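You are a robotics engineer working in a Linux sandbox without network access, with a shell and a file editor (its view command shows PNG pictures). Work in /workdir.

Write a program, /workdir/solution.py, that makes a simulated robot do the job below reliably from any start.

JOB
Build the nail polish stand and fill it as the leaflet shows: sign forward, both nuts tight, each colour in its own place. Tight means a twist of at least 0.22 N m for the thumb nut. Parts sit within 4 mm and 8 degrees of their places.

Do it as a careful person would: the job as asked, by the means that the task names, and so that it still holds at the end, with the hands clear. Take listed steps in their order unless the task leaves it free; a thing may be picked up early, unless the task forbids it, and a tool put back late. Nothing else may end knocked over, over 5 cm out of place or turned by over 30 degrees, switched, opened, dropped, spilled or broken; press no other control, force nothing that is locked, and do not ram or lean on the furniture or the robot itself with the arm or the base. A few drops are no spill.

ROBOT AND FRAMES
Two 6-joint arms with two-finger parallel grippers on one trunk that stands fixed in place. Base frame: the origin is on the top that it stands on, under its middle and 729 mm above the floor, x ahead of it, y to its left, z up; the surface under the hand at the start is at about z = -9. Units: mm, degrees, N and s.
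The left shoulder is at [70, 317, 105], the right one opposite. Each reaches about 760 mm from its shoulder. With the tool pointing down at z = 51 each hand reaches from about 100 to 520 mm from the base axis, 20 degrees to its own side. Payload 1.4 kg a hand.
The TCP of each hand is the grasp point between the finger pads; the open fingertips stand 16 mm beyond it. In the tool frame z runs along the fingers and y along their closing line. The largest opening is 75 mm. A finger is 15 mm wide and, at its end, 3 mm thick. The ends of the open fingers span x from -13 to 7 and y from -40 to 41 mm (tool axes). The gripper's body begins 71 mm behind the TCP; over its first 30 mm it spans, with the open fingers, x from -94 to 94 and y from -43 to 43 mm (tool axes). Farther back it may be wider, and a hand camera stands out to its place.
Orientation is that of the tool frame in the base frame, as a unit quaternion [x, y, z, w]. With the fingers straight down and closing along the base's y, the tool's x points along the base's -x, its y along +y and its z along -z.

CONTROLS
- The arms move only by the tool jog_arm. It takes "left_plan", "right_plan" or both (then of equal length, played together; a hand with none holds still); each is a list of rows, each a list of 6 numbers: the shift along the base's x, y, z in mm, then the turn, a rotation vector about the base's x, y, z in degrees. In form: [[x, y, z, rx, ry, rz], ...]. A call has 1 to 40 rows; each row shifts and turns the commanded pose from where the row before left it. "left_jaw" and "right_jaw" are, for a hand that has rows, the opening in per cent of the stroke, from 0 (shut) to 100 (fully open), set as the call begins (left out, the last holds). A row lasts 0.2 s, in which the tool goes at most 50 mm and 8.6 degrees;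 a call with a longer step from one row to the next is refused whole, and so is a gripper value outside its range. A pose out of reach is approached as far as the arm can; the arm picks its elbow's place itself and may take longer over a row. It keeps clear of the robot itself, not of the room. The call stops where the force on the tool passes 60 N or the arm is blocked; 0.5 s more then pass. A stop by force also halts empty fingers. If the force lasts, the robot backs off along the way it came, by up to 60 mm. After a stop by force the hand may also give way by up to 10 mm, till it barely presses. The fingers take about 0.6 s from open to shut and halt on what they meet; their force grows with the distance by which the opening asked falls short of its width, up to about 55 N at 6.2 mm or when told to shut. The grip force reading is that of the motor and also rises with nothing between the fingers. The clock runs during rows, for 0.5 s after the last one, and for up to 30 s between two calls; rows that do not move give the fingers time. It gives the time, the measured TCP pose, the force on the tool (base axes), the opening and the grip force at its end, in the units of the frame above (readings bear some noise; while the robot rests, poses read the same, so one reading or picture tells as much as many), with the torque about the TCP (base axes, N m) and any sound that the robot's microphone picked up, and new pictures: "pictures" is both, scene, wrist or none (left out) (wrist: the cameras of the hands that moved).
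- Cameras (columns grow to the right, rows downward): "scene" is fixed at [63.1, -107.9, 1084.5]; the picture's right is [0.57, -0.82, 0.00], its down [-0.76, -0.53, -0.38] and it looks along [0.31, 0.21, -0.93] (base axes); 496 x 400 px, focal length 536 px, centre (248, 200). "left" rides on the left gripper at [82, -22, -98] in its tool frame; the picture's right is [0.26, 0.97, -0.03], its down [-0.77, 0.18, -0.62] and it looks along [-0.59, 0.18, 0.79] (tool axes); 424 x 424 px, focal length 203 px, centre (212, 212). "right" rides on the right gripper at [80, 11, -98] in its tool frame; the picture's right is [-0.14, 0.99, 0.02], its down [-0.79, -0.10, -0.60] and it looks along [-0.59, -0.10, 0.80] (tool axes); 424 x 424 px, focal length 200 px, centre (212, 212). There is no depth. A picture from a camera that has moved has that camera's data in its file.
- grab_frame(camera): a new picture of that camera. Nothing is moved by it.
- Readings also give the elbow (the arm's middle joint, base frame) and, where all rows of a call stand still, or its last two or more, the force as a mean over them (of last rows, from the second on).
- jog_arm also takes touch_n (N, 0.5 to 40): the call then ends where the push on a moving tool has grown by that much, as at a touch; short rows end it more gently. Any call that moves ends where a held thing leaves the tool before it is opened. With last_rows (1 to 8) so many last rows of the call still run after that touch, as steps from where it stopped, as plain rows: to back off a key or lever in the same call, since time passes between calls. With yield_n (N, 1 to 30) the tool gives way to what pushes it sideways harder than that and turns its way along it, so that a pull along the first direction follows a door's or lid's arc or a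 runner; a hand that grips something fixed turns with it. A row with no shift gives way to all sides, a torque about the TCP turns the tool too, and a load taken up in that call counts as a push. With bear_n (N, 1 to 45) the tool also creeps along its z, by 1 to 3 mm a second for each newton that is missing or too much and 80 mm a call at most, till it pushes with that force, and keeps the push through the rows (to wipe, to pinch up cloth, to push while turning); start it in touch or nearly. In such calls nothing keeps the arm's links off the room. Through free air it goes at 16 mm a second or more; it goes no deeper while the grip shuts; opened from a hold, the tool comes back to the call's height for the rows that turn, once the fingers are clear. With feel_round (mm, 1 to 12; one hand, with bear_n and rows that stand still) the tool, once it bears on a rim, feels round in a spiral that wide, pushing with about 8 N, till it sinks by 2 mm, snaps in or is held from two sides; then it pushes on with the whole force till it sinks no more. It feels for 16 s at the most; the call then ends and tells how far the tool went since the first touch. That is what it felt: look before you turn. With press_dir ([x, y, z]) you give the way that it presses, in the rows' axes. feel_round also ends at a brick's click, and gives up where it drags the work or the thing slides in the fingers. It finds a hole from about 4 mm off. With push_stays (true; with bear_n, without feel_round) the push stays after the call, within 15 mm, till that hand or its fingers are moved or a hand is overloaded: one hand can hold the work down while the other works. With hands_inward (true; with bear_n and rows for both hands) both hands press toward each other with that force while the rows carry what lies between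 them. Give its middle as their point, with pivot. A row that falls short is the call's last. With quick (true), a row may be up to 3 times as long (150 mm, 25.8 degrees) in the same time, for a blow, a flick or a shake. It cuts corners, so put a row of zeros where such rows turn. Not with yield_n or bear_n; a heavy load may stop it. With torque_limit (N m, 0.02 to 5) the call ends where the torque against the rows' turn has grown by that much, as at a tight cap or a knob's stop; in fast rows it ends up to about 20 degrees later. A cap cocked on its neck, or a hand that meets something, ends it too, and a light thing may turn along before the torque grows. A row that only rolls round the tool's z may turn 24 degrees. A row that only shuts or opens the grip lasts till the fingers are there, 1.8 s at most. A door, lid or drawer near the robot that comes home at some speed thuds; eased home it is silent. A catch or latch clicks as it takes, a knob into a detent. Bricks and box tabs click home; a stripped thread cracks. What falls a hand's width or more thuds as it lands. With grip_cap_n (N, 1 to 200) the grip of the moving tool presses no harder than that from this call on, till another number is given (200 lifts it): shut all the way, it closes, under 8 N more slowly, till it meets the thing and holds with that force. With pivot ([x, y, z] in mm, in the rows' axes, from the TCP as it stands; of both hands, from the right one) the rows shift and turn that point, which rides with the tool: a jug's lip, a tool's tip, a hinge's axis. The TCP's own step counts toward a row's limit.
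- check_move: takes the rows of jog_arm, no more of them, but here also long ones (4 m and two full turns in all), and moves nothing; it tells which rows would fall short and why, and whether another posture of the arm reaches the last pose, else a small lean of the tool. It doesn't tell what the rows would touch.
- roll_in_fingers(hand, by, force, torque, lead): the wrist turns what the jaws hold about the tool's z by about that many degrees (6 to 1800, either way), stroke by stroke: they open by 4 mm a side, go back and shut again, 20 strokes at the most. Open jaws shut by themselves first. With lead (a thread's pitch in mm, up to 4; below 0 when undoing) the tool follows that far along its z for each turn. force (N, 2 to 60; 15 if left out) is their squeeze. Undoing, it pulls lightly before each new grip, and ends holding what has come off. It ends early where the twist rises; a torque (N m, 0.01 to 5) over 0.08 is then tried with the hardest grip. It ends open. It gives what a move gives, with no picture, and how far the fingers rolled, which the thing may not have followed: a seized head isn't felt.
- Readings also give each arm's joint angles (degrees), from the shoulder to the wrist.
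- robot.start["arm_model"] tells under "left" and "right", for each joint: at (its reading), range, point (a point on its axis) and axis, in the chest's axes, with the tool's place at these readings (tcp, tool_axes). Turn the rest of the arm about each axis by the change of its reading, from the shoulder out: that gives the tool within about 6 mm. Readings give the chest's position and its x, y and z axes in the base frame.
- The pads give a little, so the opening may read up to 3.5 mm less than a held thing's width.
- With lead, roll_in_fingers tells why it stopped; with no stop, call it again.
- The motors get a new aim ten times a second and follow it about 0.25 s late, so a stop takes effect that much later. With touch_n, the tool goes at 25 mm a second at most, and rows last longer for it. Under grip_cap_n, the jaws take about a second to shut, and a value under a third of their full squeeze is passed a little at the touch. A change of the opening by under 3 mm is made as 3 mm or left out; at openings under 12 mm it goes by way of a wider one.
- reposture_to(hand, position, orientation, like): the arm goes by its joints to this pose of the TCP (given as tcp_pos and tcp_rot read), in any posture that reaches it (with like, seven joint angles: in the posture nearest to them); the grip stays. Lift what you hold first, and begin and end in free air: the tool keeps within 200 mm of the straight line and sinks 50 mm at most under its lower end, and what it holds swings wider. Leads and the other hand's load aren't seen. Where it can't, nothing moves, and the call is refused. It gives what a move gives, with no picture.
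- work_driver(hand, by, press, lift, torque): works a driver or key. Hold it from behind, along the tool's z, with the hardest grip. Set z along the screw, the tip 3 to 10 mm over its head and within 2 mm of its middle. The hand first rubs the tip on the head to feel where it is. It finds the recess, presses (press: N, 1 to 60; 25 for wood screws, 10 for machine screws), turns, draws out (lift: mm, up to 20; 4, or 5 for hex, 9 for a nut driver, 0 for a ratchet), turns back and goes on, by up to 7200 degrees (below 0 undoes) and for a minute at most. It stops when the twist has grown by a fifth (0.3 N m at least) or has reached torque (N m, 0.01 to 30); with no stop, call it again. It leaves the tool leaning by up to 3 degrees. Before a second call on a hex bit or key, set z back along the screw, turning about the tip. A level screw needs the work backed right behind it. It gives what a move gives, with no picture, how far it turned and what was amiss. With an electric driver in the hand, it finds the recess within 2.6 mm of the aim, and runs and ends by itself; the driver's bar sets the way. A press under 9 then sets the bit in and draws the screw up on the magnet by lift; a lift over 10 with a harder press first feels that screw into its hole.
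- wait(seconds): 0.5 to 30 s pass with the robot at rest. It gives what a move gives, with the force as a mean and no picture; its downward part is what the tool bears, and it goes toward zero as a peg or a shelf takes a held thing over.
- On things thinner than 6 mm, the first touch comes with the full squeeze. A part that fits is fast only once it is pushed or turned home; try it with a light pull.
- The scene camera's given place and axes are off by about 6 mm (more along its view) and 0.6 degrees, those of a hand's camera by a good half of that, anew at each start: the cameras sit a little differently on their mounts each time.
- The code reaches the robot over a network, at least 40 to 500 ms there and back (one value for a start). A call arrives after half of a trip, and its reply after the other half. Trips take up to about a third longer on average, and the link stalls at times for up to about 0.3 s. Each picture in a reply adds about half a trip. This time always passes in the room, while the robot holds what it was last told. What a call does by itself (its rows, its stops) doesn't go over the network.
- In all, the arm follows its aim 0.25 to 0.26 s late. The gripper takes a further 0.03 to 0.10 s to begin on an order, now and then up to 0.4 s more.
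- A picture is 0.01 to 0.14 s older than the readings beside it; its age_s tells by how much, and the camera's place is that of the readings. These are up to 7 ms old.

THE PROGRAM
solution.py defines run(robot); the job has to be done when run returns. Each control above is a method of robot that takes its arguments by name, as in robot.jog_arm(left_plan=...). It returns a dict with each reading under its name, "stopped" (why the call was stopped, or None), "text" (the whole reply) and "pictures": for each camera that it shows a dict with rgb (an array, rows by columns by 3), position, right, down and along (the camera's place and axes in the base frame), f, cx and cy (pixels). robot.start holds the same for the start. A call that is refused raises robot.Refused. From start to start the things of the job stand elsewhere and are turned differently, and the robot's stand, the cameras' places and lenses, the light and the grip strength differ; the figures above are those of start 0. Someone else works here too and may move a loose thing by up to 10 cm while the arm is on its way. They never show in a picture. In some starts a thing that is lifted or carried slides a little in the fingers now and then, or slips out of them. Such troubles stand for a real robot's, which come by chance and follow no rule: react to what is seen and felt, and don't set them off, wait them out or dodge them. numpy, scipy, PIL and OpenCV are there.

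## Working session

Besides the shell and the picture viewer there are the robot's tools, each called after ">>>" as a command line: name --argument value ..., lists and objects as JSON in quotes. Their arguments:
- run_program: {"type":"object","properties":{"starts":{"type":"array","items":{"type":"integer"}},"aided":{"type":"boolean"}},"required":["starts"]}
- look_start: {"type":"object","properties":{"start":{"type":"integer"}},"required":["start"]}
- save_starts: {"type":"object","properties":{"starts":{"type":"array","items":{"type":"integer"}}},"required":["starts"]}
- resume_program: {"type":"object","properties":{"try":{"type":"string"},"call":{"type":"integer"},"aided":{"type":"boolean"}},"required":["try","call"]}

Start 0 reads:
time_s: 0.0
left_tcp_pos: [160.6, 542.6, 125.2]
left_tcp_rot: [-0.001, 1.0, 0.009, -0.001]
left_force: [-0.5, -0.1, 0.3]
left_torque: [0.03, 0.0, -0.01]
left_width: 75.0
left_finger_force: 0.0
left_joint angles: [-58.8, 1.5, 0.0, 103.0, 74.7, 90.6, -58.7]
left_elbow: [74.0, 323.0, 369.0]
right_tcp_pos: [397.0, -294.6, 124.5]
right_tcp_rot: [0.002, 1.0, 0.005, -0.008]
right_force: [-0.6, 0.1, 0.4]
right_torque: [-0.01, 0.01, -0.01]
right_width: 75.0
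right_finger_force: 0.1
right_joint angles: [0.6, 25.4, 0.0, 73.7, 81.8, 89.4, 0.7]
right_elbow: [193.0, -298.9, 343.8]
chest position: [0.1, 0.1, 105.0]
chest axes: [[1.0, 0.0, 0.0], [0.0, 1.0, 0.0], [0.0, 0.0, 1.0]]
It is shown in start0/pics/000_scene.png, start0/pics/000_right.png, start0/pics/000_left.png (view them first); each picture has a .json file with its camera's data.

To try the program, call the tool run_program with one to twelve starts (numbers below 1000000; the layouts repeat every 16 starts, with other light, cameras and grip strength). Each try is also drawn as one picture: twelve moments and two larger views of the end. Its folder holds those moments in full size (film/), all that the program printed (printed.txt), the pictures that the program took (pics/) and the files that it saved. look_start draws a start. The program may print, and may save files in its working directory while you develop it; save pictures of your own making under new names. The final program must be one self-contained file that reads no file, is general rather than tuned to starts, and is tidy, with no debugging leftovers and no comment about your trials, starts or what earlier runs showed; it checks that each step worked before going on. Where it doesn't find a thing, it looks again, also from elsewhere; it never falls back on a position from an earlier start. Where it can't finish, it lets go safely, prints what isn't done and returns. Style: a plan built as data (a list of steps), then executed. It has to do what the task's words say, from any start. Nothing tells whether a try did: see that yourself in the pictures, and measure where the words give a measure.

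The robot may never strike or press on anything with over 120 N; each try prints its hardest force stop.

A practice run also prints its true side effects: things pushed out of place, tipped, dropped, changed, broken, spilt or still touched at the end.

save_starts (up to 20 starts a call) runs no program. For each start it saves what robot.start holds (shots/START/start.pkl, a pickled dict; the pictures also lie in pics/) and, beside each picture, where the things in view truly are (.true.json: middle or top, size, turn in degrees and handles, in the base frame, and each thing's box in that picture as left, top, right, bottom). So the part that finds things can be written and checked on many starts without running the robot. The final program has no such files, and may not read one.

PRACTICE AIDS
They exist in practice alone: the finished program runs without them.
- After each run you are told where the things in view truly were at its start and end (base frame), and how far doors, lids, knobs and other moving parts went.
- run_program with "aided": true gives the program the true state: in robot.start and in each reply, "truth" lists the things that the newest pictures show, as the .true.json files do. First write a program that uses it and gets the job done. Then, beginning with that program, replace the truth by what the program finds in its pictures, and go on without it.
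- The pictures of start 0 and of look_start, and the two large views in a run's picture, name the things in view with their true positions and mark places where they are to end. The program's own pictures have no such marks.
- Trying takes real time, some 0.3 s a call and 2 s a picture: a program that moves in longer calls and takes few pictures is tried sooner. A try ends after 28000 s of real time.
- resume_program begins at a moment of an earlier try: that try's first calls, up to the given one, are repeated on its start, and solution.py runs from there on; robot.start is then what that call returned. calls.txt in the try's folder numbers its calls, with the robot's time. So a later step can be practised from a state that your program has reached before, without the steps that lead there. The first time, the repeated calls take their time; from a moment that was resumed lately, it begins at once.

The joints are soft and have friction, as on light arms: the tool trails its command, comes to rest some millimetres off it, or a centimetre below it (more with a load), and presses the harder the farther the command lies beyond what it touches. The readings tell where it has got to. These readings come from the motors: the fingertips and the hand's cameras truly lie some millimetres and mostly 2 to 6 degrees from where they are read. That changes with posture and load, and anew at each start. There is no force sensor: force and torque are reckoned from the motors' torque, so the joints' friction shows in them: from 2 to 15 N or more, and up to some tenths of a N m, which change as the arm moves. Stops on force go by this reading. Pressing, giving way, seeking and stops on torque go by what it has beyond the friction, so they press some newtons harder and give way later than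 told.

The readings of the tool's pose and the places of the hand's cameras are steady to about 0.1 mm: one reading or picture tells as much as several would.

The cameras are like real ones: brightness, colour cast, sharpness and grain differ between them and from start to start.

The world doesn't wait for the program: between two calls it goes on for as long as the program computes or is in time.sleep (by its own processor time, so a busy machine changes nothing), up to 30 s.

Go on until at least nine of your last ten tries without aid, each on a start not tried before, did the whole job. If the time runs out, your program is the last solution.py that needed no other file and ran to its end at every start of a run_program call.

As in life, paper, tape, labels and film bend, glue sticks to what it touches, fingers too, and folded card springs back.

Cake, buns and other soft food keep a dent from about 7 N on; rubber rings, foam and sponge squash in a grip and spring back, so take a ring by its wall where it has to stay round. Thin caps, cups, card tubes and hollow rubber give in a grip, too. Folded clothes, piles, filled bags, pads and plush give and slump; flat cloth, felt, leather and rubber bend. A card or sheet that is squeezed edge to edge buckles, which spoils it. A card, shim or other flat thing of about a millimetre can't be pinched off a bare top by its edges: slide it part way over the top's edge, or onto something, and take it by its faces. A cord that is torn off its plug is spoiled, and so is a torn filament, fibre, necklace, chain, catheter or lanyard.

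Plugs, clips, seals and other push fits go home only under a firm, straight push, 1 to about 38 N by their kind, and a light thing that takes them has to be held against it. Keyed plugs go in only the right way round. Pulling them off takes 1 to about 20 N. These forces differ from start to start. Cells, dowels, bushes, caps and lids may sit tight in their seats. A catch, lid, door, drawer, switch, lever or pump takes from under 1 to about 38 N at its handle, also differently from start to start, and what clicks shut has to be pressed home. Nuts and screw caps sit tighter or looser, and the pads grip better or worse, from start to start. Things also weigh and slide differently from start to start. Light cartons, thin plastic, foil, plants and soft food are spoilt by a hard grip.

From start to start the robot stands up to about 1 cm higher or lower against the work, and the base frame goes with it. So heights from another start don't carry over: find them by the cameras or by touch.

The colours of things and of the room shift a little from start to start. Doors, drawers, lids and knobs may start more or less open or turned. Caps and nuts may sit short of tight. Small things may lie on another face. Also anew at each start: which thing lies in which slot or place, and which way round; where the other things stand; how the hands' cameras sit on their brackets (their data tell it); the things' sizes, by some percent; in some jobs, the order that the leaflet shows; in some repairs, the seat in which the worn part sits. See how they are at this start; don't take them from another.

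```bash
cd /workdir && ls -laR . | head -50 && cat start0/pics/*.json; nproc; python3 -V
```

```text
.:
total 16
drwxr-xr-x  4 agent agent 4096 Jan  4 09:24 .
drwxr-xr-x 22 root  root  4096 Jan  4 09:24 ..
drwxr-xr-x  2 agent agent 4096 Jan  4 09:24 pics
drwxr-xr-x  3 agent agent 4096 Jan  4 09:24 start0

./pics:
total 8
drwxr-xr-x 2 agent agent 4096 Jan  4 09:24 .
drwxr-xr-x 4 agent agent 4096 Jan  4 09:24 ..

./start0:
total 12
drwxr-xr-x 3 agent agent 4096 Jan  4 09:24 .
drwxr-xr-x 4 agent agent 4096 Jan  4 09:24 ..
drwxr-xr-x 2 agent agent 4096 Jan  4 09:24 pics

./start0/pics:
total 852
drwxr-xr-x 2 agent agent   4096 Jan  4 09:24 .
drwxr-xr-x 3 agent agent   4096 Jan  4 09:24 ..
-rw-r--r-- 1 agent agent    192 Jan  1  1970 000_left.json
-rw-r--r-- 1 agent agent 251016 Jan  1  1970 000_left.png
-rw-r--r-- 1 agent agent    195 Jan  1  1970 000_right.json
-rw-r--r-- 1 agent agent 281412 Jan  1  1970 000_right.png
-rw-r--r-- 1 agent agent    194 Jan  1  1970 000_scene.json
-rw-r--r-- 1 agent agent 314627 Jan  1  1970 000_scene.png
{"position": [78.8, 519.3, 222.7], "right": [-0.259, 0.9645, 0.0512], "down": [0.7662, 0.1728, 0.619], "along": [0.5882, 0.1995, -0.7837], "f": 203.0, "cx": 212.0, "cy": 212.0, "age_s": 0.048}{"position": [319.0, -283.3, 223.8], "right": [0.1425, 0.9897, -0.009], "down": [0.8009, -0.11, 0.5887], "along": [0.5817, -0.0911, -0.8084], "f": 200.1, "cx": 212.0, "cy": 212.0, "age_s": 0.047}{"position": [63.1, -107.9, 1084.5], "right": [0.5683, -0.8228, 0.0], "down": [-0.7627, -0.5268, -0.3751], "along": [0.3087, 0.2132, -0.927], "f": 536.3, "cx": 248.0, "cy": 200.0, "age_s": 0.04}2
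Python 3.13.15
```

View /workdir/start0/pics/000_scene.png

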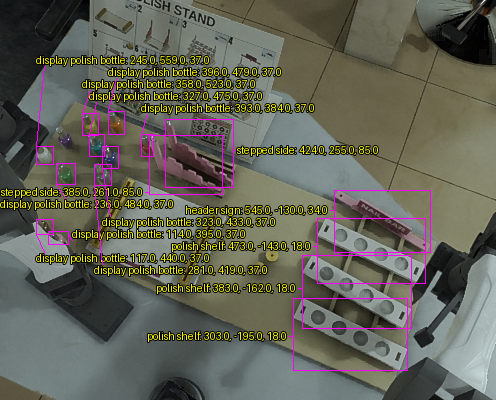

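View /workdir/start0/pics/000_right.png

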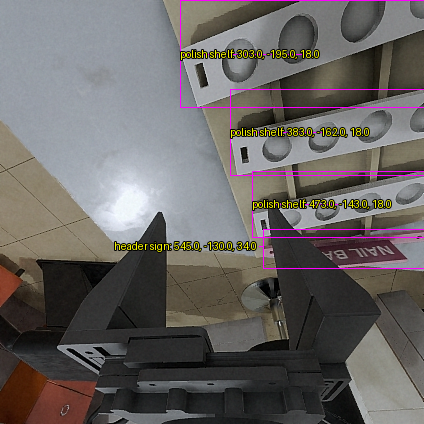

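View /workdir/start0/pics/000_left.png

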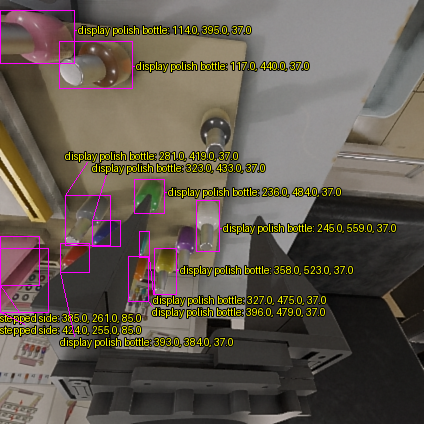

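>>> save_starts --starts '[0,1,2,3,4,5,6,7,8,9,10,11,12,13,14,15]'

```text
shots/0: start.pkl, pics/000_scene.true.json, pics/000_right.true.json, pics/000_left.true.json
shots/1: start.pkl, pics/000_scene.true.json, pics/000_right.true.json, pics/000_left.true.json
shots/2: start.pkl, pics/000_scene.true.json, pics/000_right.true.json, pics/000_left.true.json
shots/3: start.pkl, pics/000_scene.true.json, pics/000_right.true.json, pics/000_left.true.json
shots/4: start.pkl, pics/000_scene.true.json, pics/000_right.true.json, pics/000_left.true.json
shots/5: start.pkl, pics/000_scene.true.json, pics/000_right.true.json, pics/000_left.true.json
shots/6: start.pkl, pics/000_scene.true.json, pics/000_right.true.json, pics/000_left.true.json
shots/7: start.pkl, pics/000_scene.true.json, pics/000_right.true.json, pics/000_left.true.json
shots/8: start.pkl, pics/000_scene.true.json, pics/000_right.true.json, pics/000_left.true.json
shots/9: start.pkl, pics/000_scene.true.json, pics/000_right.true.json, pics/000_left.true.json
shots/10: start.pkl, pics/000_scene.true.json, pics/000_right.true.json, pics/000_left.true.json
shots/11: start.pkl, pics/000_scene.true.json, pics/000_right.true.json, pics/000_left.true.json
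shots/12: start.pkl, pics/000_scene.true.json, pics/000_right.true.json, pics/000_left.true.json
shots/13: start.pkl, pics/000_scene.true.json, pics/000_right.true.json, pics/000_left.true.json
shots/14: start.pkl, pics/000_scene.true.json, pics/000_right.true.json, pics/000_left.true.json
shots/15: start.pkl, pics/000_scene.true.json, pics/000_right.true.json, pics/000_left.true.json
```

>>> look_start --start 1

```text
time_s: 0.0
left_tcp_pos: [397.0, 295.1, 113.5]
left_tcp_rot: [-0.002, 1.0, -0.003, -0.008]
left_force: [0.3, -0.1, -0.2]
left_torque: [-0.01, 0.0, 0.01]
left_width: 75.1
left_finger_force: 0.1
left_joint angles: [0.5, 25.4, 0.0, 76.3, 79.3, 89.6, 0.7]
left_elbow: [193.1, 298.9, 344.2]
right_tcp_pos: [395.1, -295.5, 120.2]
right_tcp_rot: [-0.009, 1.0, 0.004, -0.018]
right_force: [0.1, 0.2, -0.5]
right_torque: [0.02, 0.04, -0.01]
right_width: 75.1
right_finger_force: 0.0
right_joint angles: [0.6, 26.2, 0.0, 73.8, 82.1, 89.5, -0.4]
right_elbow: [196.0, -298.9, 342.0]
chest position: [-0.1, 0.0, 105.1]
chest axes: [[1.0, 0.0, 0.0], [0.0, 1.0, 0.0], [0.0, 0.0, 1.0]]
pictures: runs/002_start1/pics/000_scene.png, runs/002_start1/pics/000_right.png, runs/002_start1/pics/000_left.png
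```

```bash
cd /workdir && cat shots/0/pics/000_scene.true.json; echo; python3 -c "
import pickle
d=pickle.load(open('shots/0/start.pkl','rb'))
for k,v in d.items():
    if k!='pictures': print(k,v)
print(d['pictures']['scene'].keys())
"; ls shots/0/pics; pip list 2>/dev/null
```

```text
{"time_s": 0.0, "things": [{"name": "stepped side", "centre": [385.0, 261.0, 85.0], "size": [6.0, 150.0, 164.0], "yaw": 12.0, "tilt": 0, "foot_top_z": [3.0, 167.0], "box": [149, 135, 222, 194]}, {"name": "stepped side", "centre": [424.0, 255.0, 85.0], "size": [6.0, 150.0, 164.0], "yaw": 6.0, "tilt": 0, "foot_top_z": [3.0, 167.0], "box": [165, 119, 233, 187]}, {"name": "polish shelf", "centre": [303.0, -195.0, 18.0], "size": [222.0, 42.0, 11.0], "yaw": 98.0, "tilt": 0, "foot_top_z": [13.0, 24.0], "box": [293, 298, 407, 370]}, {"name": "polish shelf", "centre": [383.0, -162.0, 18.0], "size": [222.0, 42.0, 11.0], "yaw": 95.0, "tilt": 0, "foot_top_z": [13.0, 24.0], "box": [302, 255, 411, 328]}, {"name": "polish shelf", "centre": [473.0, -143.0, 18.0], "size": [222.0, 42.0, 11.0], "yaw": -82.0, "tilt": 0, "foot_top_z": [13.0, 24.0], "box": [317, 218, 425, 283]}, {"name": "header sign", "centre": [545.0, -130.0, 34.0], "size": [222.0, 18.0, 42.0], "yaw": -89.0, "tilt": 0, "foot_top_z": [13.0, 55.0], "box": [334, 190, 430, 252]}, {"name": "display polish bottle", "centre": [393.0, 384.0, 37.0], "size": [28.0, 28.0, 69.0], "yaw": 37.0, "tilt": 0, "foot_top_z": [3.0, 72.0], "box": [141, 134, 153, 156]}, {"name": "display polish bottle", "centre": [327.0, 475.0, 37.0], "size": [28.0, 28.0, 69.0], "yaw": 44.0, "tilt": 0, "foot_top_z": [3.0, 72.0], "box": [89, 134, 104, 156]}, {"name": "display polish bottle", "centre": [358.0, 523.0, 37.0], "size": [28.0, 28.0, 69.0], "yaw": 131.0, "tilt": 0, "foot_top_z":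 [3.0, 72.0], "box": [82, 113, 98, 135]}, {"name": "display polish bottle", "centre": [236.0, 484.0, 37.0], "size": [28.0, 28.0, 69.0], "yaw": 154.0, "tilt": 0, "foot_top_z": [3.0, 72.0], "box": [56, 163, 75, 184]}, {"name": "display polish bottle", "centre": [323.0, 433.0, 37.0], "size": [28.0, 28.0, 69.0], "yaw": -95.0, "tilt": 0, "foot_top_z": [3.0, 72.0], "box": [102, 146, 118, 168]}, {"name": "display polish bottle", "centre": [117.0, 440.0, 37.0], "size": [28.0, 28.0, 69.0], "yaw": 28.0, "tilt": 0, "foot_top_z": [3.0, 72.0], "box": [36, 219, 53, 234]}, {"name": "display polish bottle", "centre": [396.0, 479.0, 37.0], "size": [28.0, 28.0, 69.0], "yaw": -54.0, "tilt": 0, "foot_top_z": [3.0, 72.0], "box": [108, 111, 124, 134]}, {"name": "display polish bottle", "centre": [114.0, 395.0, 37.0], "size": [28.0, 28.0, 69.0], "yaw": -89.0, "tilt": 0, "foot_top_z": [3.0, 72.0], "box": [48, 231, 68, 244]}, {"name": "display polish bottle", "centre": [245.0, 559.0, 37.0], "size": [28.0, 28.0, 69.0], "yaw": 115.0, "tilt": 0, "foot_top_z": [3.0, 72.0], "box": [36, 146, 53, 164]}, {"name": "display polish bottle", "centre": [281.0, 419.0, 37.0], "size": [28.0, 28.0, 69.0], "yaw": 127.0, "tilt": 0, "foot_top_z": [3.0, 72.0], "box": [94, 164, 111, 185]}]}
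stopped None
text time_s: 0.0
left_tcp_pos: [160.6, 542.6, 125.2]
left_tcp_rot: [-0.001, 1.0, 0.009, -0.001]
left_force: [-0.5, -0.1, 0.3]
left_torque: [0.03, 0.0, -0.01]
left_width: 75.0
left_finger_force: 0.0
left_joint angles: [-58.8, 1.5, 0.0, 103.0, 74.7, 90.6, -58.7]
left_elbow: [74.0, 323.0, 369.0]
right_tcp_pos: [397.0, -294.6, 124.5]
right_tcp_rot: [0.002, 1.0, 0.005, -0.008]
right_force: [-0.6, 0.1, 0.4]
right_torque: [-0.01, 0.01, -0.01]
right_width: 75.0
right_finger_force: 0.1
right_joint angles: [0.6, 25.4, 0.0, 73.7, 81.8, 89.4, 0.7]
right_elbow: [193.0, -298.9, 343.8]
chest position: [0.1, 0.1, 105.0]
chest axes: [[1.0, 0.0, 0.0], [0.0, 1.0, 0.0], [0.0, 0.0, 1.0]]
time_s 0.0
left_tcp_pos [160.6, 542.6, 125.2]
left_tcp_rot [-0.001, 1.0, 0.009, -0.001]
left_force [-0.5, -0.1, 0.3]
left_torque [0.03, 0.0, -0.01]
left_width 75.0
left_finger_force 0.0
left_joint angles [-58.8, 1.5, 0.0, 103.0, 74.7, 90.6, -58.7]
left_elbow [74.0, 323.0, 369.0]
right_tcp_pos [397.0, -294.6, 124.5]
right_tcp_rot [0.002, 1.0, 0.005, -0.008]
right_force [-0.6, 0.1, 0.4]
right_torque [-0.01, 0.01, -0.01]
right_width 75.0
right_finger_force 0.1
right_joint angles [0.6, 25.4, 0.0, 73.7, 81.8, 89.4, 0.7]
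right_elbow [193.0, -298.9, 343.8]
chest position [0.1, 0.1, 105.0]
chest axes [[1.0, 0.0, 0.0], [0.0, 1.0, 0.0], [0.0, 0.0, 1.0]]
arm_model {'left': {'at': [-58.83, 1.52, 0.0, 103.02, 74.65, 90.65, -58.7], 'range': [[-148.0, 173.0], [-88.0, 118.0], [0.0, 0.0], [2.0, 175.0], [-88.0, 88.0], [2.0, 178.0], [-118.0, 118.0]], 'point': [[60.0, 300.0, -40.9], [70.4, 317.1, 0.0], [70.4, 317.1, 0.0], [74.0, 323.1, 263.9], [204.5, 538.9, 260.5], [225.5, 573.6, 187.1], [205.0, 540.4, 151.2]], 'axis': [[0.0, 0.0, -1.0], [-0.8556, 0.5176, 0.0], [0.0, 0.0, 0.0], [-0.8556, 0.5176, 0.0], [-0.8556, 0.5176, 0.0], [0.5175, 0.8555, 0.0141], [0.0023, -0.0179, 0.9998]], 'slides': [False, False, False, False, False, False, False], 'tcp': [160.7, 542.7, 20.3], 'tool_axes': [[-1.0, -0.0024, 0.0023], [-0.0024, 0.9998, 0.0179], [-0.0023, 0.0179, -0.9998]]}, 'right': {'at': [0.55, 25.37, 0.0, 73.72, 81.78, 89.43, 0.71], 'range': [[-148.0, 173.0], [-88.0, 118.0], [0.0, 0.0], [2.0, 175.0], [-88.0, 88.0], [2.0, 178.0], [-118.0, 118.0]], 'point': [[60.0, -300.0, -40.9], [80.0, -299.8, 0.0], [80.0, -299.8, 0.0], [193.1, -298.7, 238.6], [444.5, -296.3, 259.1], [482.9, -295.9, 184.5], [442.8, -296.0, 149.8]], 'axis': [[0.0, 0.0, 1.0], [-0.0096, 1.0, 0.0], [0.0, 0.0, 0.0], [-0.0096, 1.0, 0.0], [-0.0096, 1.0, 0.0], [-0.9998, -0.0096, 0.0152], [-0.0153, 0.0098, -0.9998]], 'slides': [False, False, False, False, False, False, False], 'tcp': [396.8, -294.6, 19.5], 'tool_axes': [[-0.9999, 0.0027, 0.0153], [0.0029, 0.9999, 0.0097], [-0.0153, 0.0098, -0.9998]]}}
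dict_keys(['position', 'right', 'down', 'along', 'f', 'cx', 'cy', 'age_s', 'rgb'])
000_left.json
000_left.png
000_left.true.json
000_right.json
000_right.png
000_right.true.json
000_scene.json
000_scene.png
000_scene.true.json
```

```bash
cd /workdir && mkdir -p v && python3 -c "
from PIL import Image
im=Image.open('shots/0/pics/000_scene.png'); im.resize((496*3,1200),Image.LANCZOS).save('v/a.png')
im=Image.open('shots/1/pics/000_scene.png'); im.resize((496*3,1200),Image.LANCZOS).save('v/b.png')
M=Image.new('RGB',(496*4,1600))
for i in range(16):
    M.paste(Image.open(f'shots/{i}/pics/000_scene.png'),(496*(i%4),400*(i//4)))
M.save('v/m.png')
"
```

```text
(no output)
```

View /workdir/v/a.png

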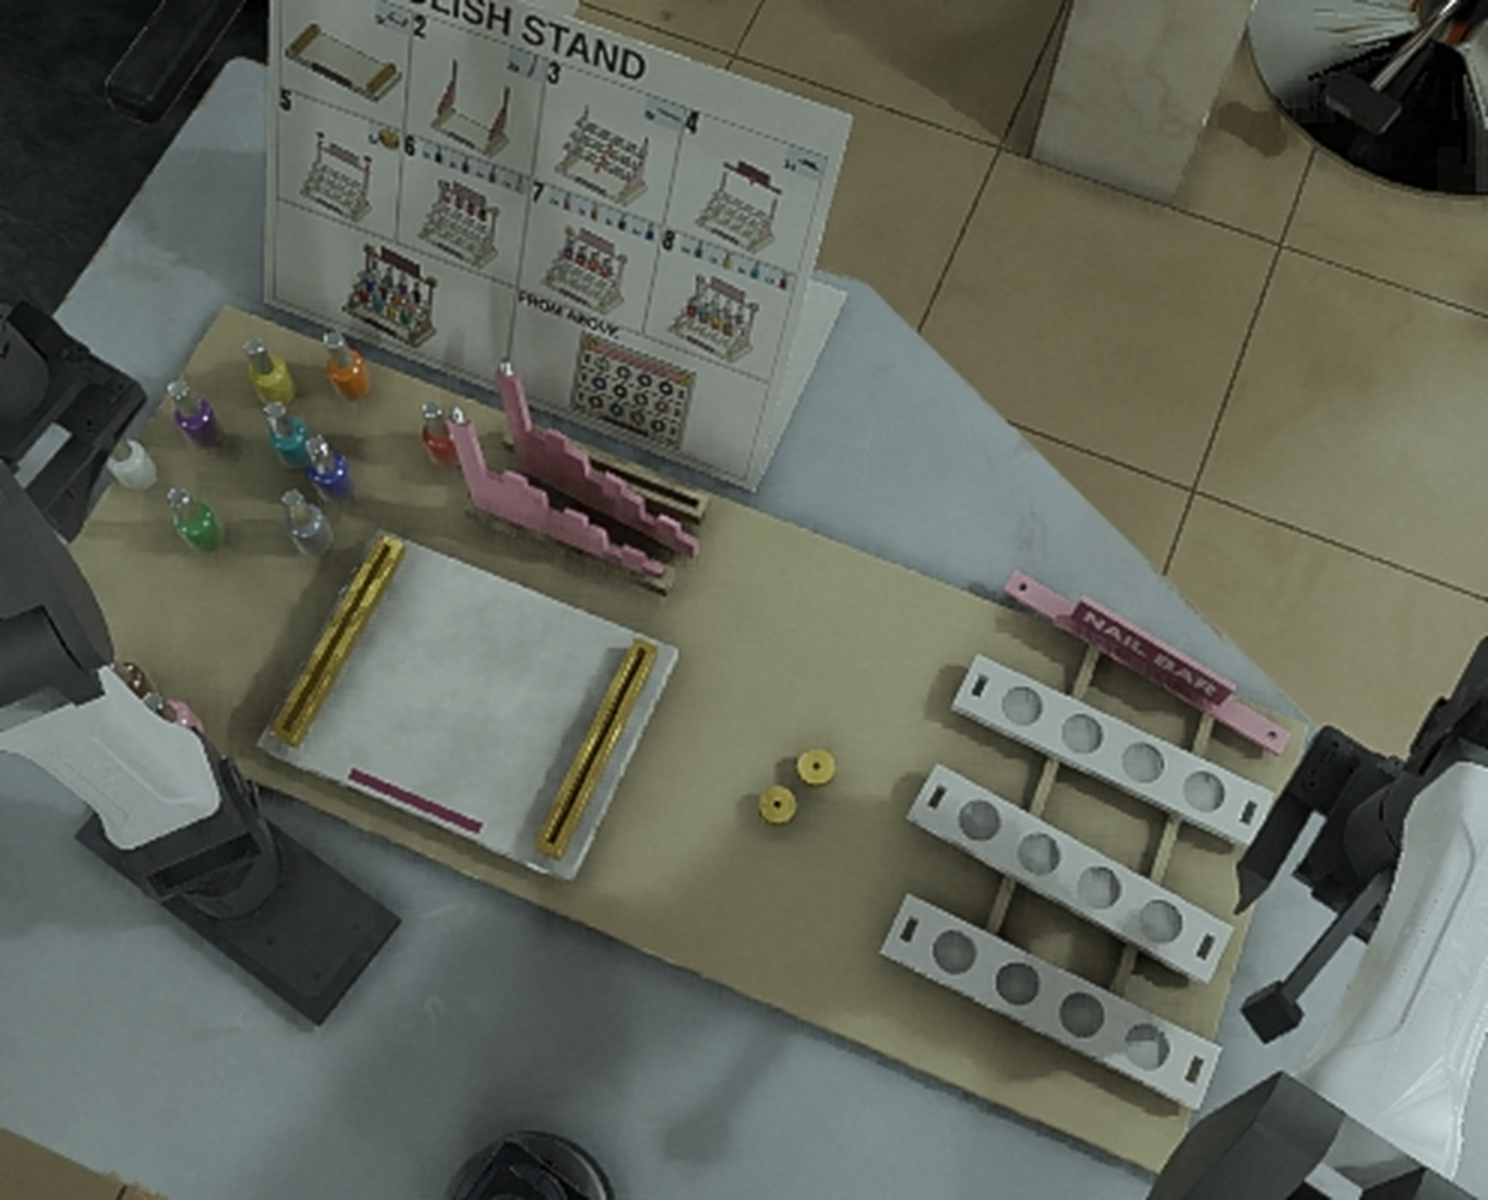

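View /workdir/v/m.png

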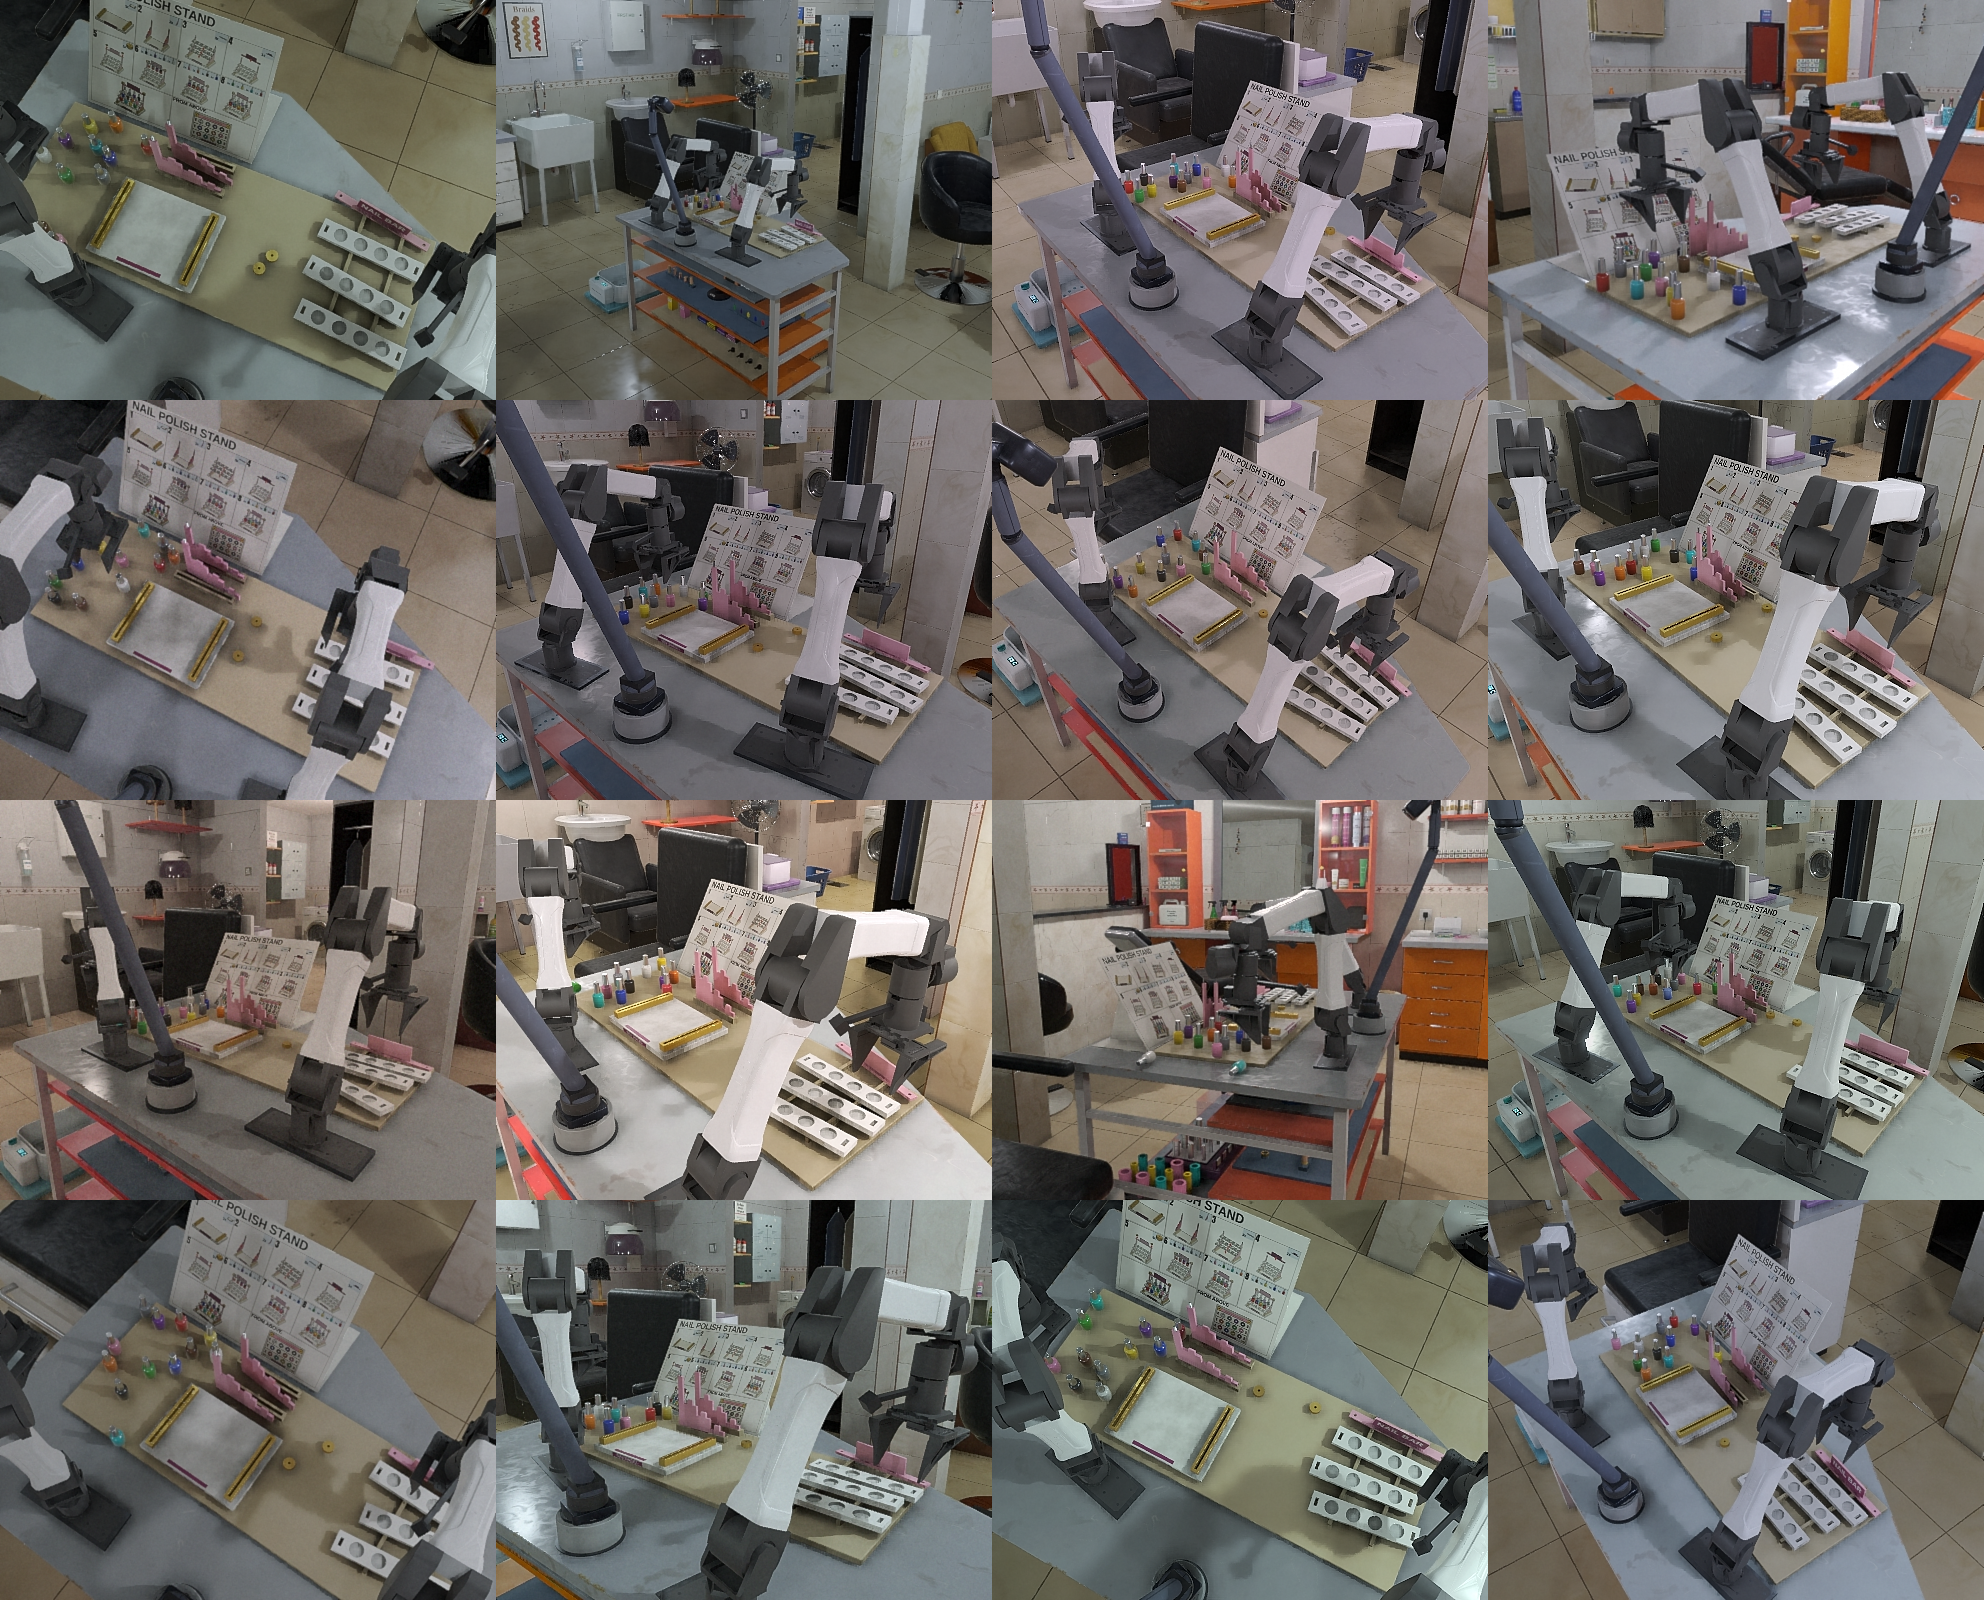

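```bash
cd /workdir && cat > t1.py <<'E'
import json,pickle,numpy as np
for i in range(16):
    d=pickle.load(open(f'shots/{i}/start.pkl','rb'))
    T={}
    for c in ('scene','left','right'):
        for t in json.load(open(f'shots/{i}/pics/000_{c}.true.json'))['things']:
            T[(t['name'],tuple(t['centre']))]=t
    p=d['pictures']
    print('== start',i,'L',d['left_tcp_pos'],'R',d['right_tcp_pos'],'scene',p['scene']['position'],p['scene']['f'],'f',p['left']['f'],p['right']['f'],p['left']['rgb'].shape)
    bs=[]
    for k,t in sorted(T.items()):
        if 'bottle' in k[0]: bs.append(tuple(int(x) for x in t['centre'][:2])+((t['tilt'],t['centre'][2]) if t['tilt'] else ())); sz=t['size'],t['foot_top_z']
        else: print('  ',t['name'],t['centre'],t['size'],t['yaw'],t['tilt'],t['foot_top_z'],{a:b for a,b in t.items() if a not in('name','centre','size','yaw','tilt','foot_top_z','box')})
    print('   bottles',len(bs),sz,bs)
E
python3 t1.py
```

```text
== start 0 L [160.6, 542.6, 125.2] R [397.0, -294.6, 124.5] scene [  63.1 -107.9 1084.5] 536.3 f 203.0 200.1 (424, 424, 3)
   header sign [545.0, -130.0, 34.0] [222.0, 18.0, 42.0] -89.0 0 [13.0, 55.0] {}
   polish shelf [303.0, -195.0, 18.0] [222.0, 42.0, 11.0] 98.0 0 [13.0, 24.0] {}
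   polish shelf [383.0, -162.0, 18.0] [222.0, 42.0, 11.0] 95.0 0 [13.0, 24.0] {}
   polish shelf [473.0, -143.0, 18.0] [222.0, 42.0, 11.0] -82.0 0 [13.0, 24.0] {}
   stepped side [385.0, 261.0, 85.0] [6.0, 150.0, 164.0] 12.0 0 [3.0, 167.0] {}
   stepped side [424.0, 255.0, 85.0] [6.0, 150.0, 164.0] 6.0 0 [3.0, 167.0] {}
   bottles 10 ([28.0, 28.0, 69.0], [3.0, 72.0]) [(114, 395), (117, 440), (236, 484), (245, 559), (281, 419), (323, 433), (327, 475), (358, 523), (393, 384), (396, 479)]
== start 1 L [397.0, 295.1, 113.5] R [395.1, -295.5, 120.2] scene [-1573.4 -1908.5  1048.9] 549.5 f 214.1 216.5 (424, 424, 3)
   header sign [498.0, -334.0, 35.0] [222.0, 18.0, 42.0] -92.0 0 [14.0, 56.0] {}
   polish shelf [280.0, -342.0, 19.0] [222.0, 42.0, 11.0] 87.0 0 [14.0, 25.0] {}
   polish shelf [345.0, -339.0, 19.0] [222.0, 42.0, 11.0] 85.0 0 [14.0, 25.0] {}
   polish shelf [420.0, -359.0, 19.0] [222.0, 42.0, 11.0] -100.0 0 [14.0, 25.0] {}
   stepped side [454.0, 74.0, 86.0] [6.0, 150.0, 164.0] -3.0 0 [4.0, 168.0] {}
   stepped side [499.0, 85.0, 86.0] [6.0, 150.0, 164.0] -1.0 0 [4.0, 168.0] {}
   bottles 10 ([28.0, 28.0, 69.0], [4.0, 73.0]) [(240, 385), (313, 326), (325, 376), (350, 240), (419, 401), (424, 261), (437, 331), (452, 221), (510, 189), (523, 327)]
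== start 2 L [189.4, 629.5, 111.2] R [396.7, -294.6, 118.5] scene [-474.5 -885.5  742.2] 549.5 f 244.2 217.1 (424, 424, 3)
   header sign [474.0, -249.0, 38.0] [222.0, 18.0, 42.0] 84.0 0 [17.0, 59.0] {}
   polish shelf [248.0, -273.0, 23.0] [222.0, 42.0, 11.0] 79.0 0 [17.0, 28.0] {}
   polish shelf [339.0, -264.0, 23.0] [222.0, 42.0, 11.0] 90.0 0 [17.0, 28.0] {}
   polish shelf [397.0, -281.0, 23.0] [222.0, 42.0, 11.0] 87.0 0 [17.0, 28.0] {}
   stepped side [425.0, 160.0, 89.0] [6.0, 150.0, 164.0] -1.0 0 [7.0, 171.0] {}
   stepped side [464.0, 157.0, 89.0] [6.0, 150.0, 164.0] -5.0 0 [7.0, 171.0] {}
   bottles 10 ([28.0, 28.0, 69.0], [7.0, 76.0]) [(197, 396), (203, 467), (241, 400), (325, 412), (327, 371), (374, 409), (378, 489), (397, 340), (430, 439), (495, 375)]
== start 3 L [396.8, 294.9, 124.0] R [399.0, -295.7, 125.5] scene [-515.4 1005.1  446.6] 549.5 f 210.3 218.7 (424, 424, 3)
   header sign [496.0, -296.0, 33.0] [222.0, 18.0, 42.0] 100.0 0 [12.0, 54.0] {}
   polish shelf [285.0, -308.0, 18.0] [222.0, 42.0, 11.0] 88.0 0 [12.0, 23.0] {}
   polish shelf [354.0, -331.0, 18.0] [222.0, 42.0, 11.0] -97.0 0 [12.0, 23.0] {}
   polish shelf [433.0, -319.0, 18.0] [222.0, 42.0, 11.0] 92.0 0 [12.0, 23.0] {}
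   stepped side [397.0, 107.0, 84.0] [6.0, 150.0, 164.0] 2.0 0 [2.0, 166.0] {}
   stepped side [456.0, 115.0, 84.0] [6.0, 150.0, 164.0] 4.0 0 [2.0, 166.0] {}
   bottles 10 ([28.0, 28.0, 69.0], [2.0, 71.0]) [(180, 295), (262, 391), (266, 284), (317, 376), (340, 421), (387, 262), (405, 353), (421, 449), (454, 294), (460, 380)]
== start 4 L [397.3, 294.8, 112.7] R [396.7, -294.8, 118.4] scene [  35.2 -203.6 1090.6] 494.8 f 197.3 236.1 (424, 424, 3)
   header sign [476.0, -392.0, 34.0] [222.0, 18.0, 42.0] 85.0 0 [13.0, 55.0] {}
   polish shelf [271.0, -344.0, 19.0] [222.0, 42.0, 11.0] 83.0 0 [13.0, 24.0] {}
   polish shelf [344.0, -353.0, 19.0] [222.0, 42.0, 11.0] 83.0 0 [13.0, 24.0] {}
   polish shelf [421.0, -350.0, 19.0] [222.0, 42.0, 11.0] 88.0 0 [13.0, 24.0] {}
   stepped side [489.0, 43.0, 85.0] [6.0, 150.0, 164.0] -12.0 0 [3.0, 167.0] {}
   stepped side [534.0, 53.0, 85.0] [6.0, 150.0, 164.0] -7.0 0 [3.0, 167.0] {}
   bottles 10 ([28.0, 28.0, 69.0], [3.0, 72.0]) [(327, 312), (356, 398), (406, 242), (466, 274), (480, 338), (485, 181), (487, 380), (519, 159), (540, 196), (562, 261)]
== start 5 L [395.6, 295.1, 111.6] R [395.9, -295.0, 118.3] scene [-466.2 -472.7  514.5] 419.7 f 243.2 232.4 (424, 424, 3)
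   header sign [453.0, -346.0, 36.0] [222.0, 18.0, 42.0] 70.0 0 [15.0, 57.0] {}
   polish shelf [229.0, -306.0, 21.0] [222.0, 42.0, 11.0] 83.0 0 [15.0, 26.0] {}
   polish shelf [304.0, -344.0, 21.0] [222.0, 42.0, 11.0] 70.0 0 [15.0, 26.0] {}
   polish shelf [375.0, -345.0, 21.0] [222.0, 42.0, 11.0] 72.0 0 [15.0, 26.0] {}
   stepped side [440.0, 62.0, 87.0] [6.0, 150.0, 164.0] -12.0 0 [5.0, 169.0] {}
   stepped side [520.0, 51.0, 87.0] [6.0, 150.0, 164.0] -12.0 0 [5.0, 169.0] {}
   bottles 10 ([28.0, 28.0, 69.0], [5.0, 74.0]) [(289, 321), (349, 300), (417, 324), (444, 282), (453, 396), (469, 182), (495, 380), (512, 208), (527, 295), (528, 168)]
== start 6 L [160.9, 542.0, 130.5] R [395.9, -295.6, 119.8] scene [-333.1 -764.4 1050.6] 549.5 f 212.8 228.0 (424, 424, 3)
   header sign [503.0, -283.0, 35.0] [222.0, 18.0, 42.0] 85.0 0 [14.0, 56.0] {}
   polish shelf [295.0, -288.0, 19.0] [222.0, 42.0, 11.0] 104.0 0 [14.0, 25.0] {}
   polish shelf [369.0, -267.0, 19.0] [222.0, 42.0, 11.0] 95.0 0 [14.0, 25.0] {}
   polish shelf [445.0, -274.0, 19.0] [222.0, 42.0, 11.0] 88.0 0 [14.0, 25.0] {}
   stepped side [409.0, 164.0, 86.0] [6.0, 150.0, 164.0] 5.0 0 [4.0, 168.0] {}
   stepped side [475.0, 170.0, 86.0] [6.0, 150.0, 164.0] 5.0 3 [4.0, 168.0] {}
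   bottles 10 ([28.0, 28.0, 69.0], [4.0, 73.0]) [(166, 472), (181, 334), (253, 410), (337, 401), (340, 324), (374, 487), (403, 286), (434, 344), (435, 480), (447, 397)]
== start 7 L [205.7, 623.1, 104.8] R [396.1, -295.0, 118.6] scene [-290.1 -609.9  595. ] 473.8 f 209.5 220.1 (424, 424, 3)
   header sign [450.0, -272.0, 42.0] [222.0, 18.0, 42.0] 78.0 0 [21.0, 63.0] {}
   polish shelf [226.0, -282.0, 27.0] [222.0, 42.0, 11.0] 77.0 0 [21.0, 32.0] {}
   polish shelf [302.0, -294.0, 27.0] [222.0, 42.0, 11.0] 84.0 0 [21.0, 32.0] {}
   polish shelf [381.0, -293.0, 27.0] [222.0, 42.0, 11.0] 86.0 0 [21.0, 32.0] {}
   stepped side [423.0, 140.0, 93.0] [6.0, 150.0, 164.0] -5.0 0 [11.0, 175.0] {}
   stepped side [470.0, 154.0, 93.0] [6.0, 150.0, 164.0] -7.0 0 [11.0, 175.0] {}
   bottles 10 ([28.0, 28.0, 69.0], [11.0, 80.0]) [(245, 492), (250, 398), (273, 455), (345, 392), (353, 334), (381, 435), (430, 448), (442, 240), (482, 464), (503, 328)]
== start 8 L [189.4, 629.3, 110.0] R [396.0, -295.2, 118.7] scene [-478.8 -603.4  422.3] 402.4 f 235.0 233.5 (424, 424, 3)
   header sign [468.0, -285.0, 34.0] [222.0, 18.0, 42.0] 80.0 0 [13.0, 55.0] {}
   polish shelf [237.0, -279.0, 19.0] [222.0, 42.0, 11.0] 74.0 0 [13.0, 24.0] {}
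   polish shelf [337.0, -274.0, 19.0] [222.0, 42.0, 11.0] 89.0 0 [13.0, 24.0] {}
   polish shelf [394.0, -293.0, 19.0] [222.0, 42.0, 11.0] 91.0 0 [13.0, 24.0] {}
   stepped side [421.0, 150.0, 85.0] [6.0, 150.0, 164.0] -1.0 0 [3.0, 167.0] {}
   stepped side [483.0, 149.0, 85.0] [6.0, 150.0, 164.0] -1.0 0 [3.0, 167.0] {}
   bottles 10 ([28.0, 28.0, 69.0], [3.0, 72.0]) [(190, 361), (195, 491), (200, 422), (246, 488), (345, 313), (370, 380), (440, 360), (454, 287), (477, 462), (487, 393)]
== start 9 L [190.5, 627.8, 118.6] R [396.7, -295.0, 118.7] scene [-183.2 -678.9  578.1] 480.1 f 234.1 218.0 (424, 424, 3)
   header sign [530.0, -198.0, 41.0] [222.0, 18.0, 42.0] 81.0 0 [20.0, 62.0] {}
   polish shelf [298.0, -216.0, 26.0] [222.0, 42.0, 11.0] 101.0 0 [20.0, 31.0] {}
   polish shelf [375.0, -213.0, 26.0] [222.0, 42.0, 11.0] -81.0 0 [20.0, 31.0] {}
   polish shelf [445.0, -199.0, 26.0] [222.0, 42.0, 11.0] 93.0 0 [20.0, 31.0] {}
   stepped side [427.0, 223.0, 92.0] [6.0, 150.0, 164.0] 5.0 0 [10.0, 174.0] {}
   stepped side [484.0, 228.0, 92.0] [6.0, 150.0, 164.0] 5.0 3 [10.0, 174.0] {}
   bottles 10 ([28.0, 28.0, 69.0], [10.0, 79.0]) [(193, 606, 91, 11.0), (203, 433), (242, 469), (259, 417), (300, 525), (374, 377), (392, 531), (394, 428), (456, 556), (469, 383)]
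== start 10 L [205.3, 521.5, 111.5] R [396.0, -295.2, 118.4] scene [-143.  1721.9  460.8] 549.5 f 209.2 230.1 (424, 424, 3)
   header sign [462.0, -345.0, 37.0] [222.0, 18.0, 42.0] 87.0 0 [16.0, 58.0] {}
   polish shelf [276.0, -322.0, 22.0] [222.0, 42.0, 11.0] 87.0 0 [16.0, 27.0] {}
   polish shelf [340.0, -327.0, 22.0] [222.0, 42.0, 11.0] 87.0 0 [16.0, 27.0] {}
   polish shelf [408.0, -347.0, 22.0] [222.0, 42.0, 11.0] 86.0 0 [16.0, 27.0] {}
   stepped side [465.0, 76.0, 88.0] [6.0, 150.0, 164.0] 0.0 0 [6.0, 170.0] {}
   stepped side [492.0, 93.0, 88.0] [6.0, 150.0, 164.0] -4.0 0 [6.0, 170.0] {}
   bottles 10 ([28.0, 28.0, 69.0], [-9.0, 23.0]) [(251, 313), (276, 505, 91, 7.0), (339, 283), (359, 421), (361, 354), (425, 286), (436, 205), (438, 359), (508, 341), (530, 505, 91, 7.0)]
== start 11 L [396.4, 294.7, 112.8] R [396.0, -295.8, 119.3] scene [-445.2 -467.2  577.7] 407.2 f 244.6 226.5 (424, 424, 3)
   header sign [437.0, -344.0, 41.0] [222.0, 18.0, 42.0] 80.0 0 [20.0, 62.0] {}
   polish shelf [249.0, -295.0, 26.0] [222.0, 42.0, 11.0] 81.0 0 [20.0, 31.0] {}
   polish shelf [311.0, -310.0, 26.0] [222.0, 42.0, 11.0] -103.0 0 [20.0, 31.0] {}
   polish shelf [382.0, -315.0, 26.0] [222.0, 42.0, 11.0] -101.0 0 [20.0, 31.0] {}
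   stepped side [450.0, 72.0, 92.0] [6.0, 150.0, 164.0] -12.0 0 [10.0, 174.0] {}
   stepped side [530.0, 80.0, 92.0] [6.0, 150.0, 164.0] -11.0 0 [10.0, 174.0] {}
   bottles 10 ([28.0, 28.0, 69.0], [10.0, 79.0]) [(345, 365), (358, 459), (402, 405), (427, 311), (428, 370), (490, 336), (505, 253), (539, 202), (540, 344), (559, 420)]
== start 12 L [181.6, 534.1, 118.7] R [397.4, -295.3, 125.2] scene [   7.9 -158.4 1085.9] 549.5 f 217.5 244.8 (424, 424, 3)
   header sign [483.0, -298.0, 34.0] [222.0, 18.0, 42.0] 84.0 0 [13.0, 55.0] {}
   polish shelf [282.0, -290.0, 18.0] [222.0, 42.0, 11.0] 95.0 0 [13.0, 24.0] {}
   polish shelf [361.0, -310.0, 18.0] [222.0, 42.0, 11.0] 97.0 0 [13.0, 24.0] {}
   polish shelf [434.0, -289.0, 18.0] [222.0, 42.0, 11.0] 87.0 0 [13.0, 24.0] {}
   stepped side [428.0, 129.0, 85.0] [6.0, 150.0, 164.0] -3.0 0 [3.0, 167.0] {}
   stepped side [484.0, 103.0, 85.0] [6.0, 150.0, 164.0] -9.0 0 [3.0, 167.0] {}
   bottles 10 ([28.0, 28.0, 69.0], [3.0, 72.0]) [(213, 305), (343, 429), (377, 346), (383, 450), (416, 303), (468, 294), (488, 242), (502, 450), (516, 358), (518, 277)]
== start 13 L [161.0, 538.5, 141.6] R [398.4, -295.0, 120.9] scene [-223.5 -686.2  415. ] 467.4 f 193.7 208.4 (424, 424, 3)
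   header sign [558.0, -151.0, 41.0] [222.0, 18.0, 42.0] 90.0 0 [20.0, 62.0] {}
   polish shelf [343.0, -194.0, 26.0] [222.0, 42.0, 11.0] 104.0 0 [20.0, 31.0] {}
   polish shelf [418.0, -169.0, 26.0] [222.0, 42.0, 11.0] 104.0 0 [20.0, 31.0] {}
   polish shelf [479.0, -170.0, 26.0] [222.0, 42.0, 11.0] 101.0 0 [20.0, 31.0] {}
   stepped side [388.0, 262.0, 92.0] [6.0, 150.0, 164.0] 14.0 0 [10.0, 174.0] {}
   stepped side [448.0, 278.0, 92.0] [6.0, 150.0, 164.0] 14.0 0 [10.0, 174.0] {}
   bottles 10 ([28.0, 28.0, 69.0], [10.0, 79.0]) [(122, 395), (155, 540), (187, 492), (210, 421), (240, 558), (253, 417), (263, 501), (286, 648, 91, 12.0), (342, 449), (388, 436)]
== start 14 L [159.4, 538.0, 137.5] R [399.3, -295.4, 127.3] scene [  45.3 -114.6 1087.7] 523.0 f 231.7 211.8 (424, 424, 3)
   header sign [526.0, -157.0, 39.0] [222.0, 18.0, 42.0] -79.0 0 [18.0, 60.0] {}
   polish shelf [334.0, -200.0, 24.0] [222.0, 42.0, 11.0] 109.0 0 [18.0, 29.0] {}
   polish shelf [391.0, -158.0, 24.0] [222.0, 42.0, 11.0] 107.0 0 [18.0, 29.0] {}
   polish shelf [467.0, -160.0, 24.0] [222.0, 42.0, 11.0] 102.0 0 [18.0, 29.0] {}
   stepped side [383.0, 256.0, 90.0] [6.0, 150.0, 164.0] 12.0 0 [8.0, 172.0] {}
   stepped side [444.0, 269.0, 90.0] [6.0, 150.0, 164.0] 12.0 0 [8.0, 172.0] {}
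   bottles 10 ([28.0, 28.0, 69.0], [8.0, 77.0]) [(130, 535), (171, 534), (196, 398), (228, 488), (231, 436), (296, 558), (309, 423), (351, 575), (356, 376), (416, 371)]
== start 15 L [247.7, 603.0, 103.4] R [397.2, -295.4, 119.3] scene [-320.6 -707.9 1104.2] 549.5 f 231.7 223.9 (424, 424, 3)
   header sign [417.0, -339.0, 36.0] [222.0, 18.0, 42.0] -102.0 0 [15.0, 57.0] {}
   polish shelf [232.0, -267.0, 21.0] [222.0, 42.0, 11.0] 80.0 0 [15.0, 26.0] {}
   polish shelf [308.0, -288.0, 21.0] [222.0, 42.0, 11.0] -97.0 0 [15.0, 26.0] {}
   polish shelf [370.0, -321.0, 21.0] [222.0, 42.0, 11.0] 80.0 0 [15.0, 26.0] {}
   stepped side [426.0, 102.0, 87.0] [6.0, 150.0, 164.0] -15.0 0 [5.0, 169.0] {}
   stepped side [506.0, 87.0, 87.0] [6.0, 150.0, 164.0] -10.0 0 [5.0, 169.0] {}
   bottles 10 ([28.0, 28.0, 69.0], [5.0, 74.0]) [(303, 292), (308, 338), (319, 462), (360, 401), (382, 289), (447, 359), (464, 426), (498, 202), (514, 422), (548, 292)]
```

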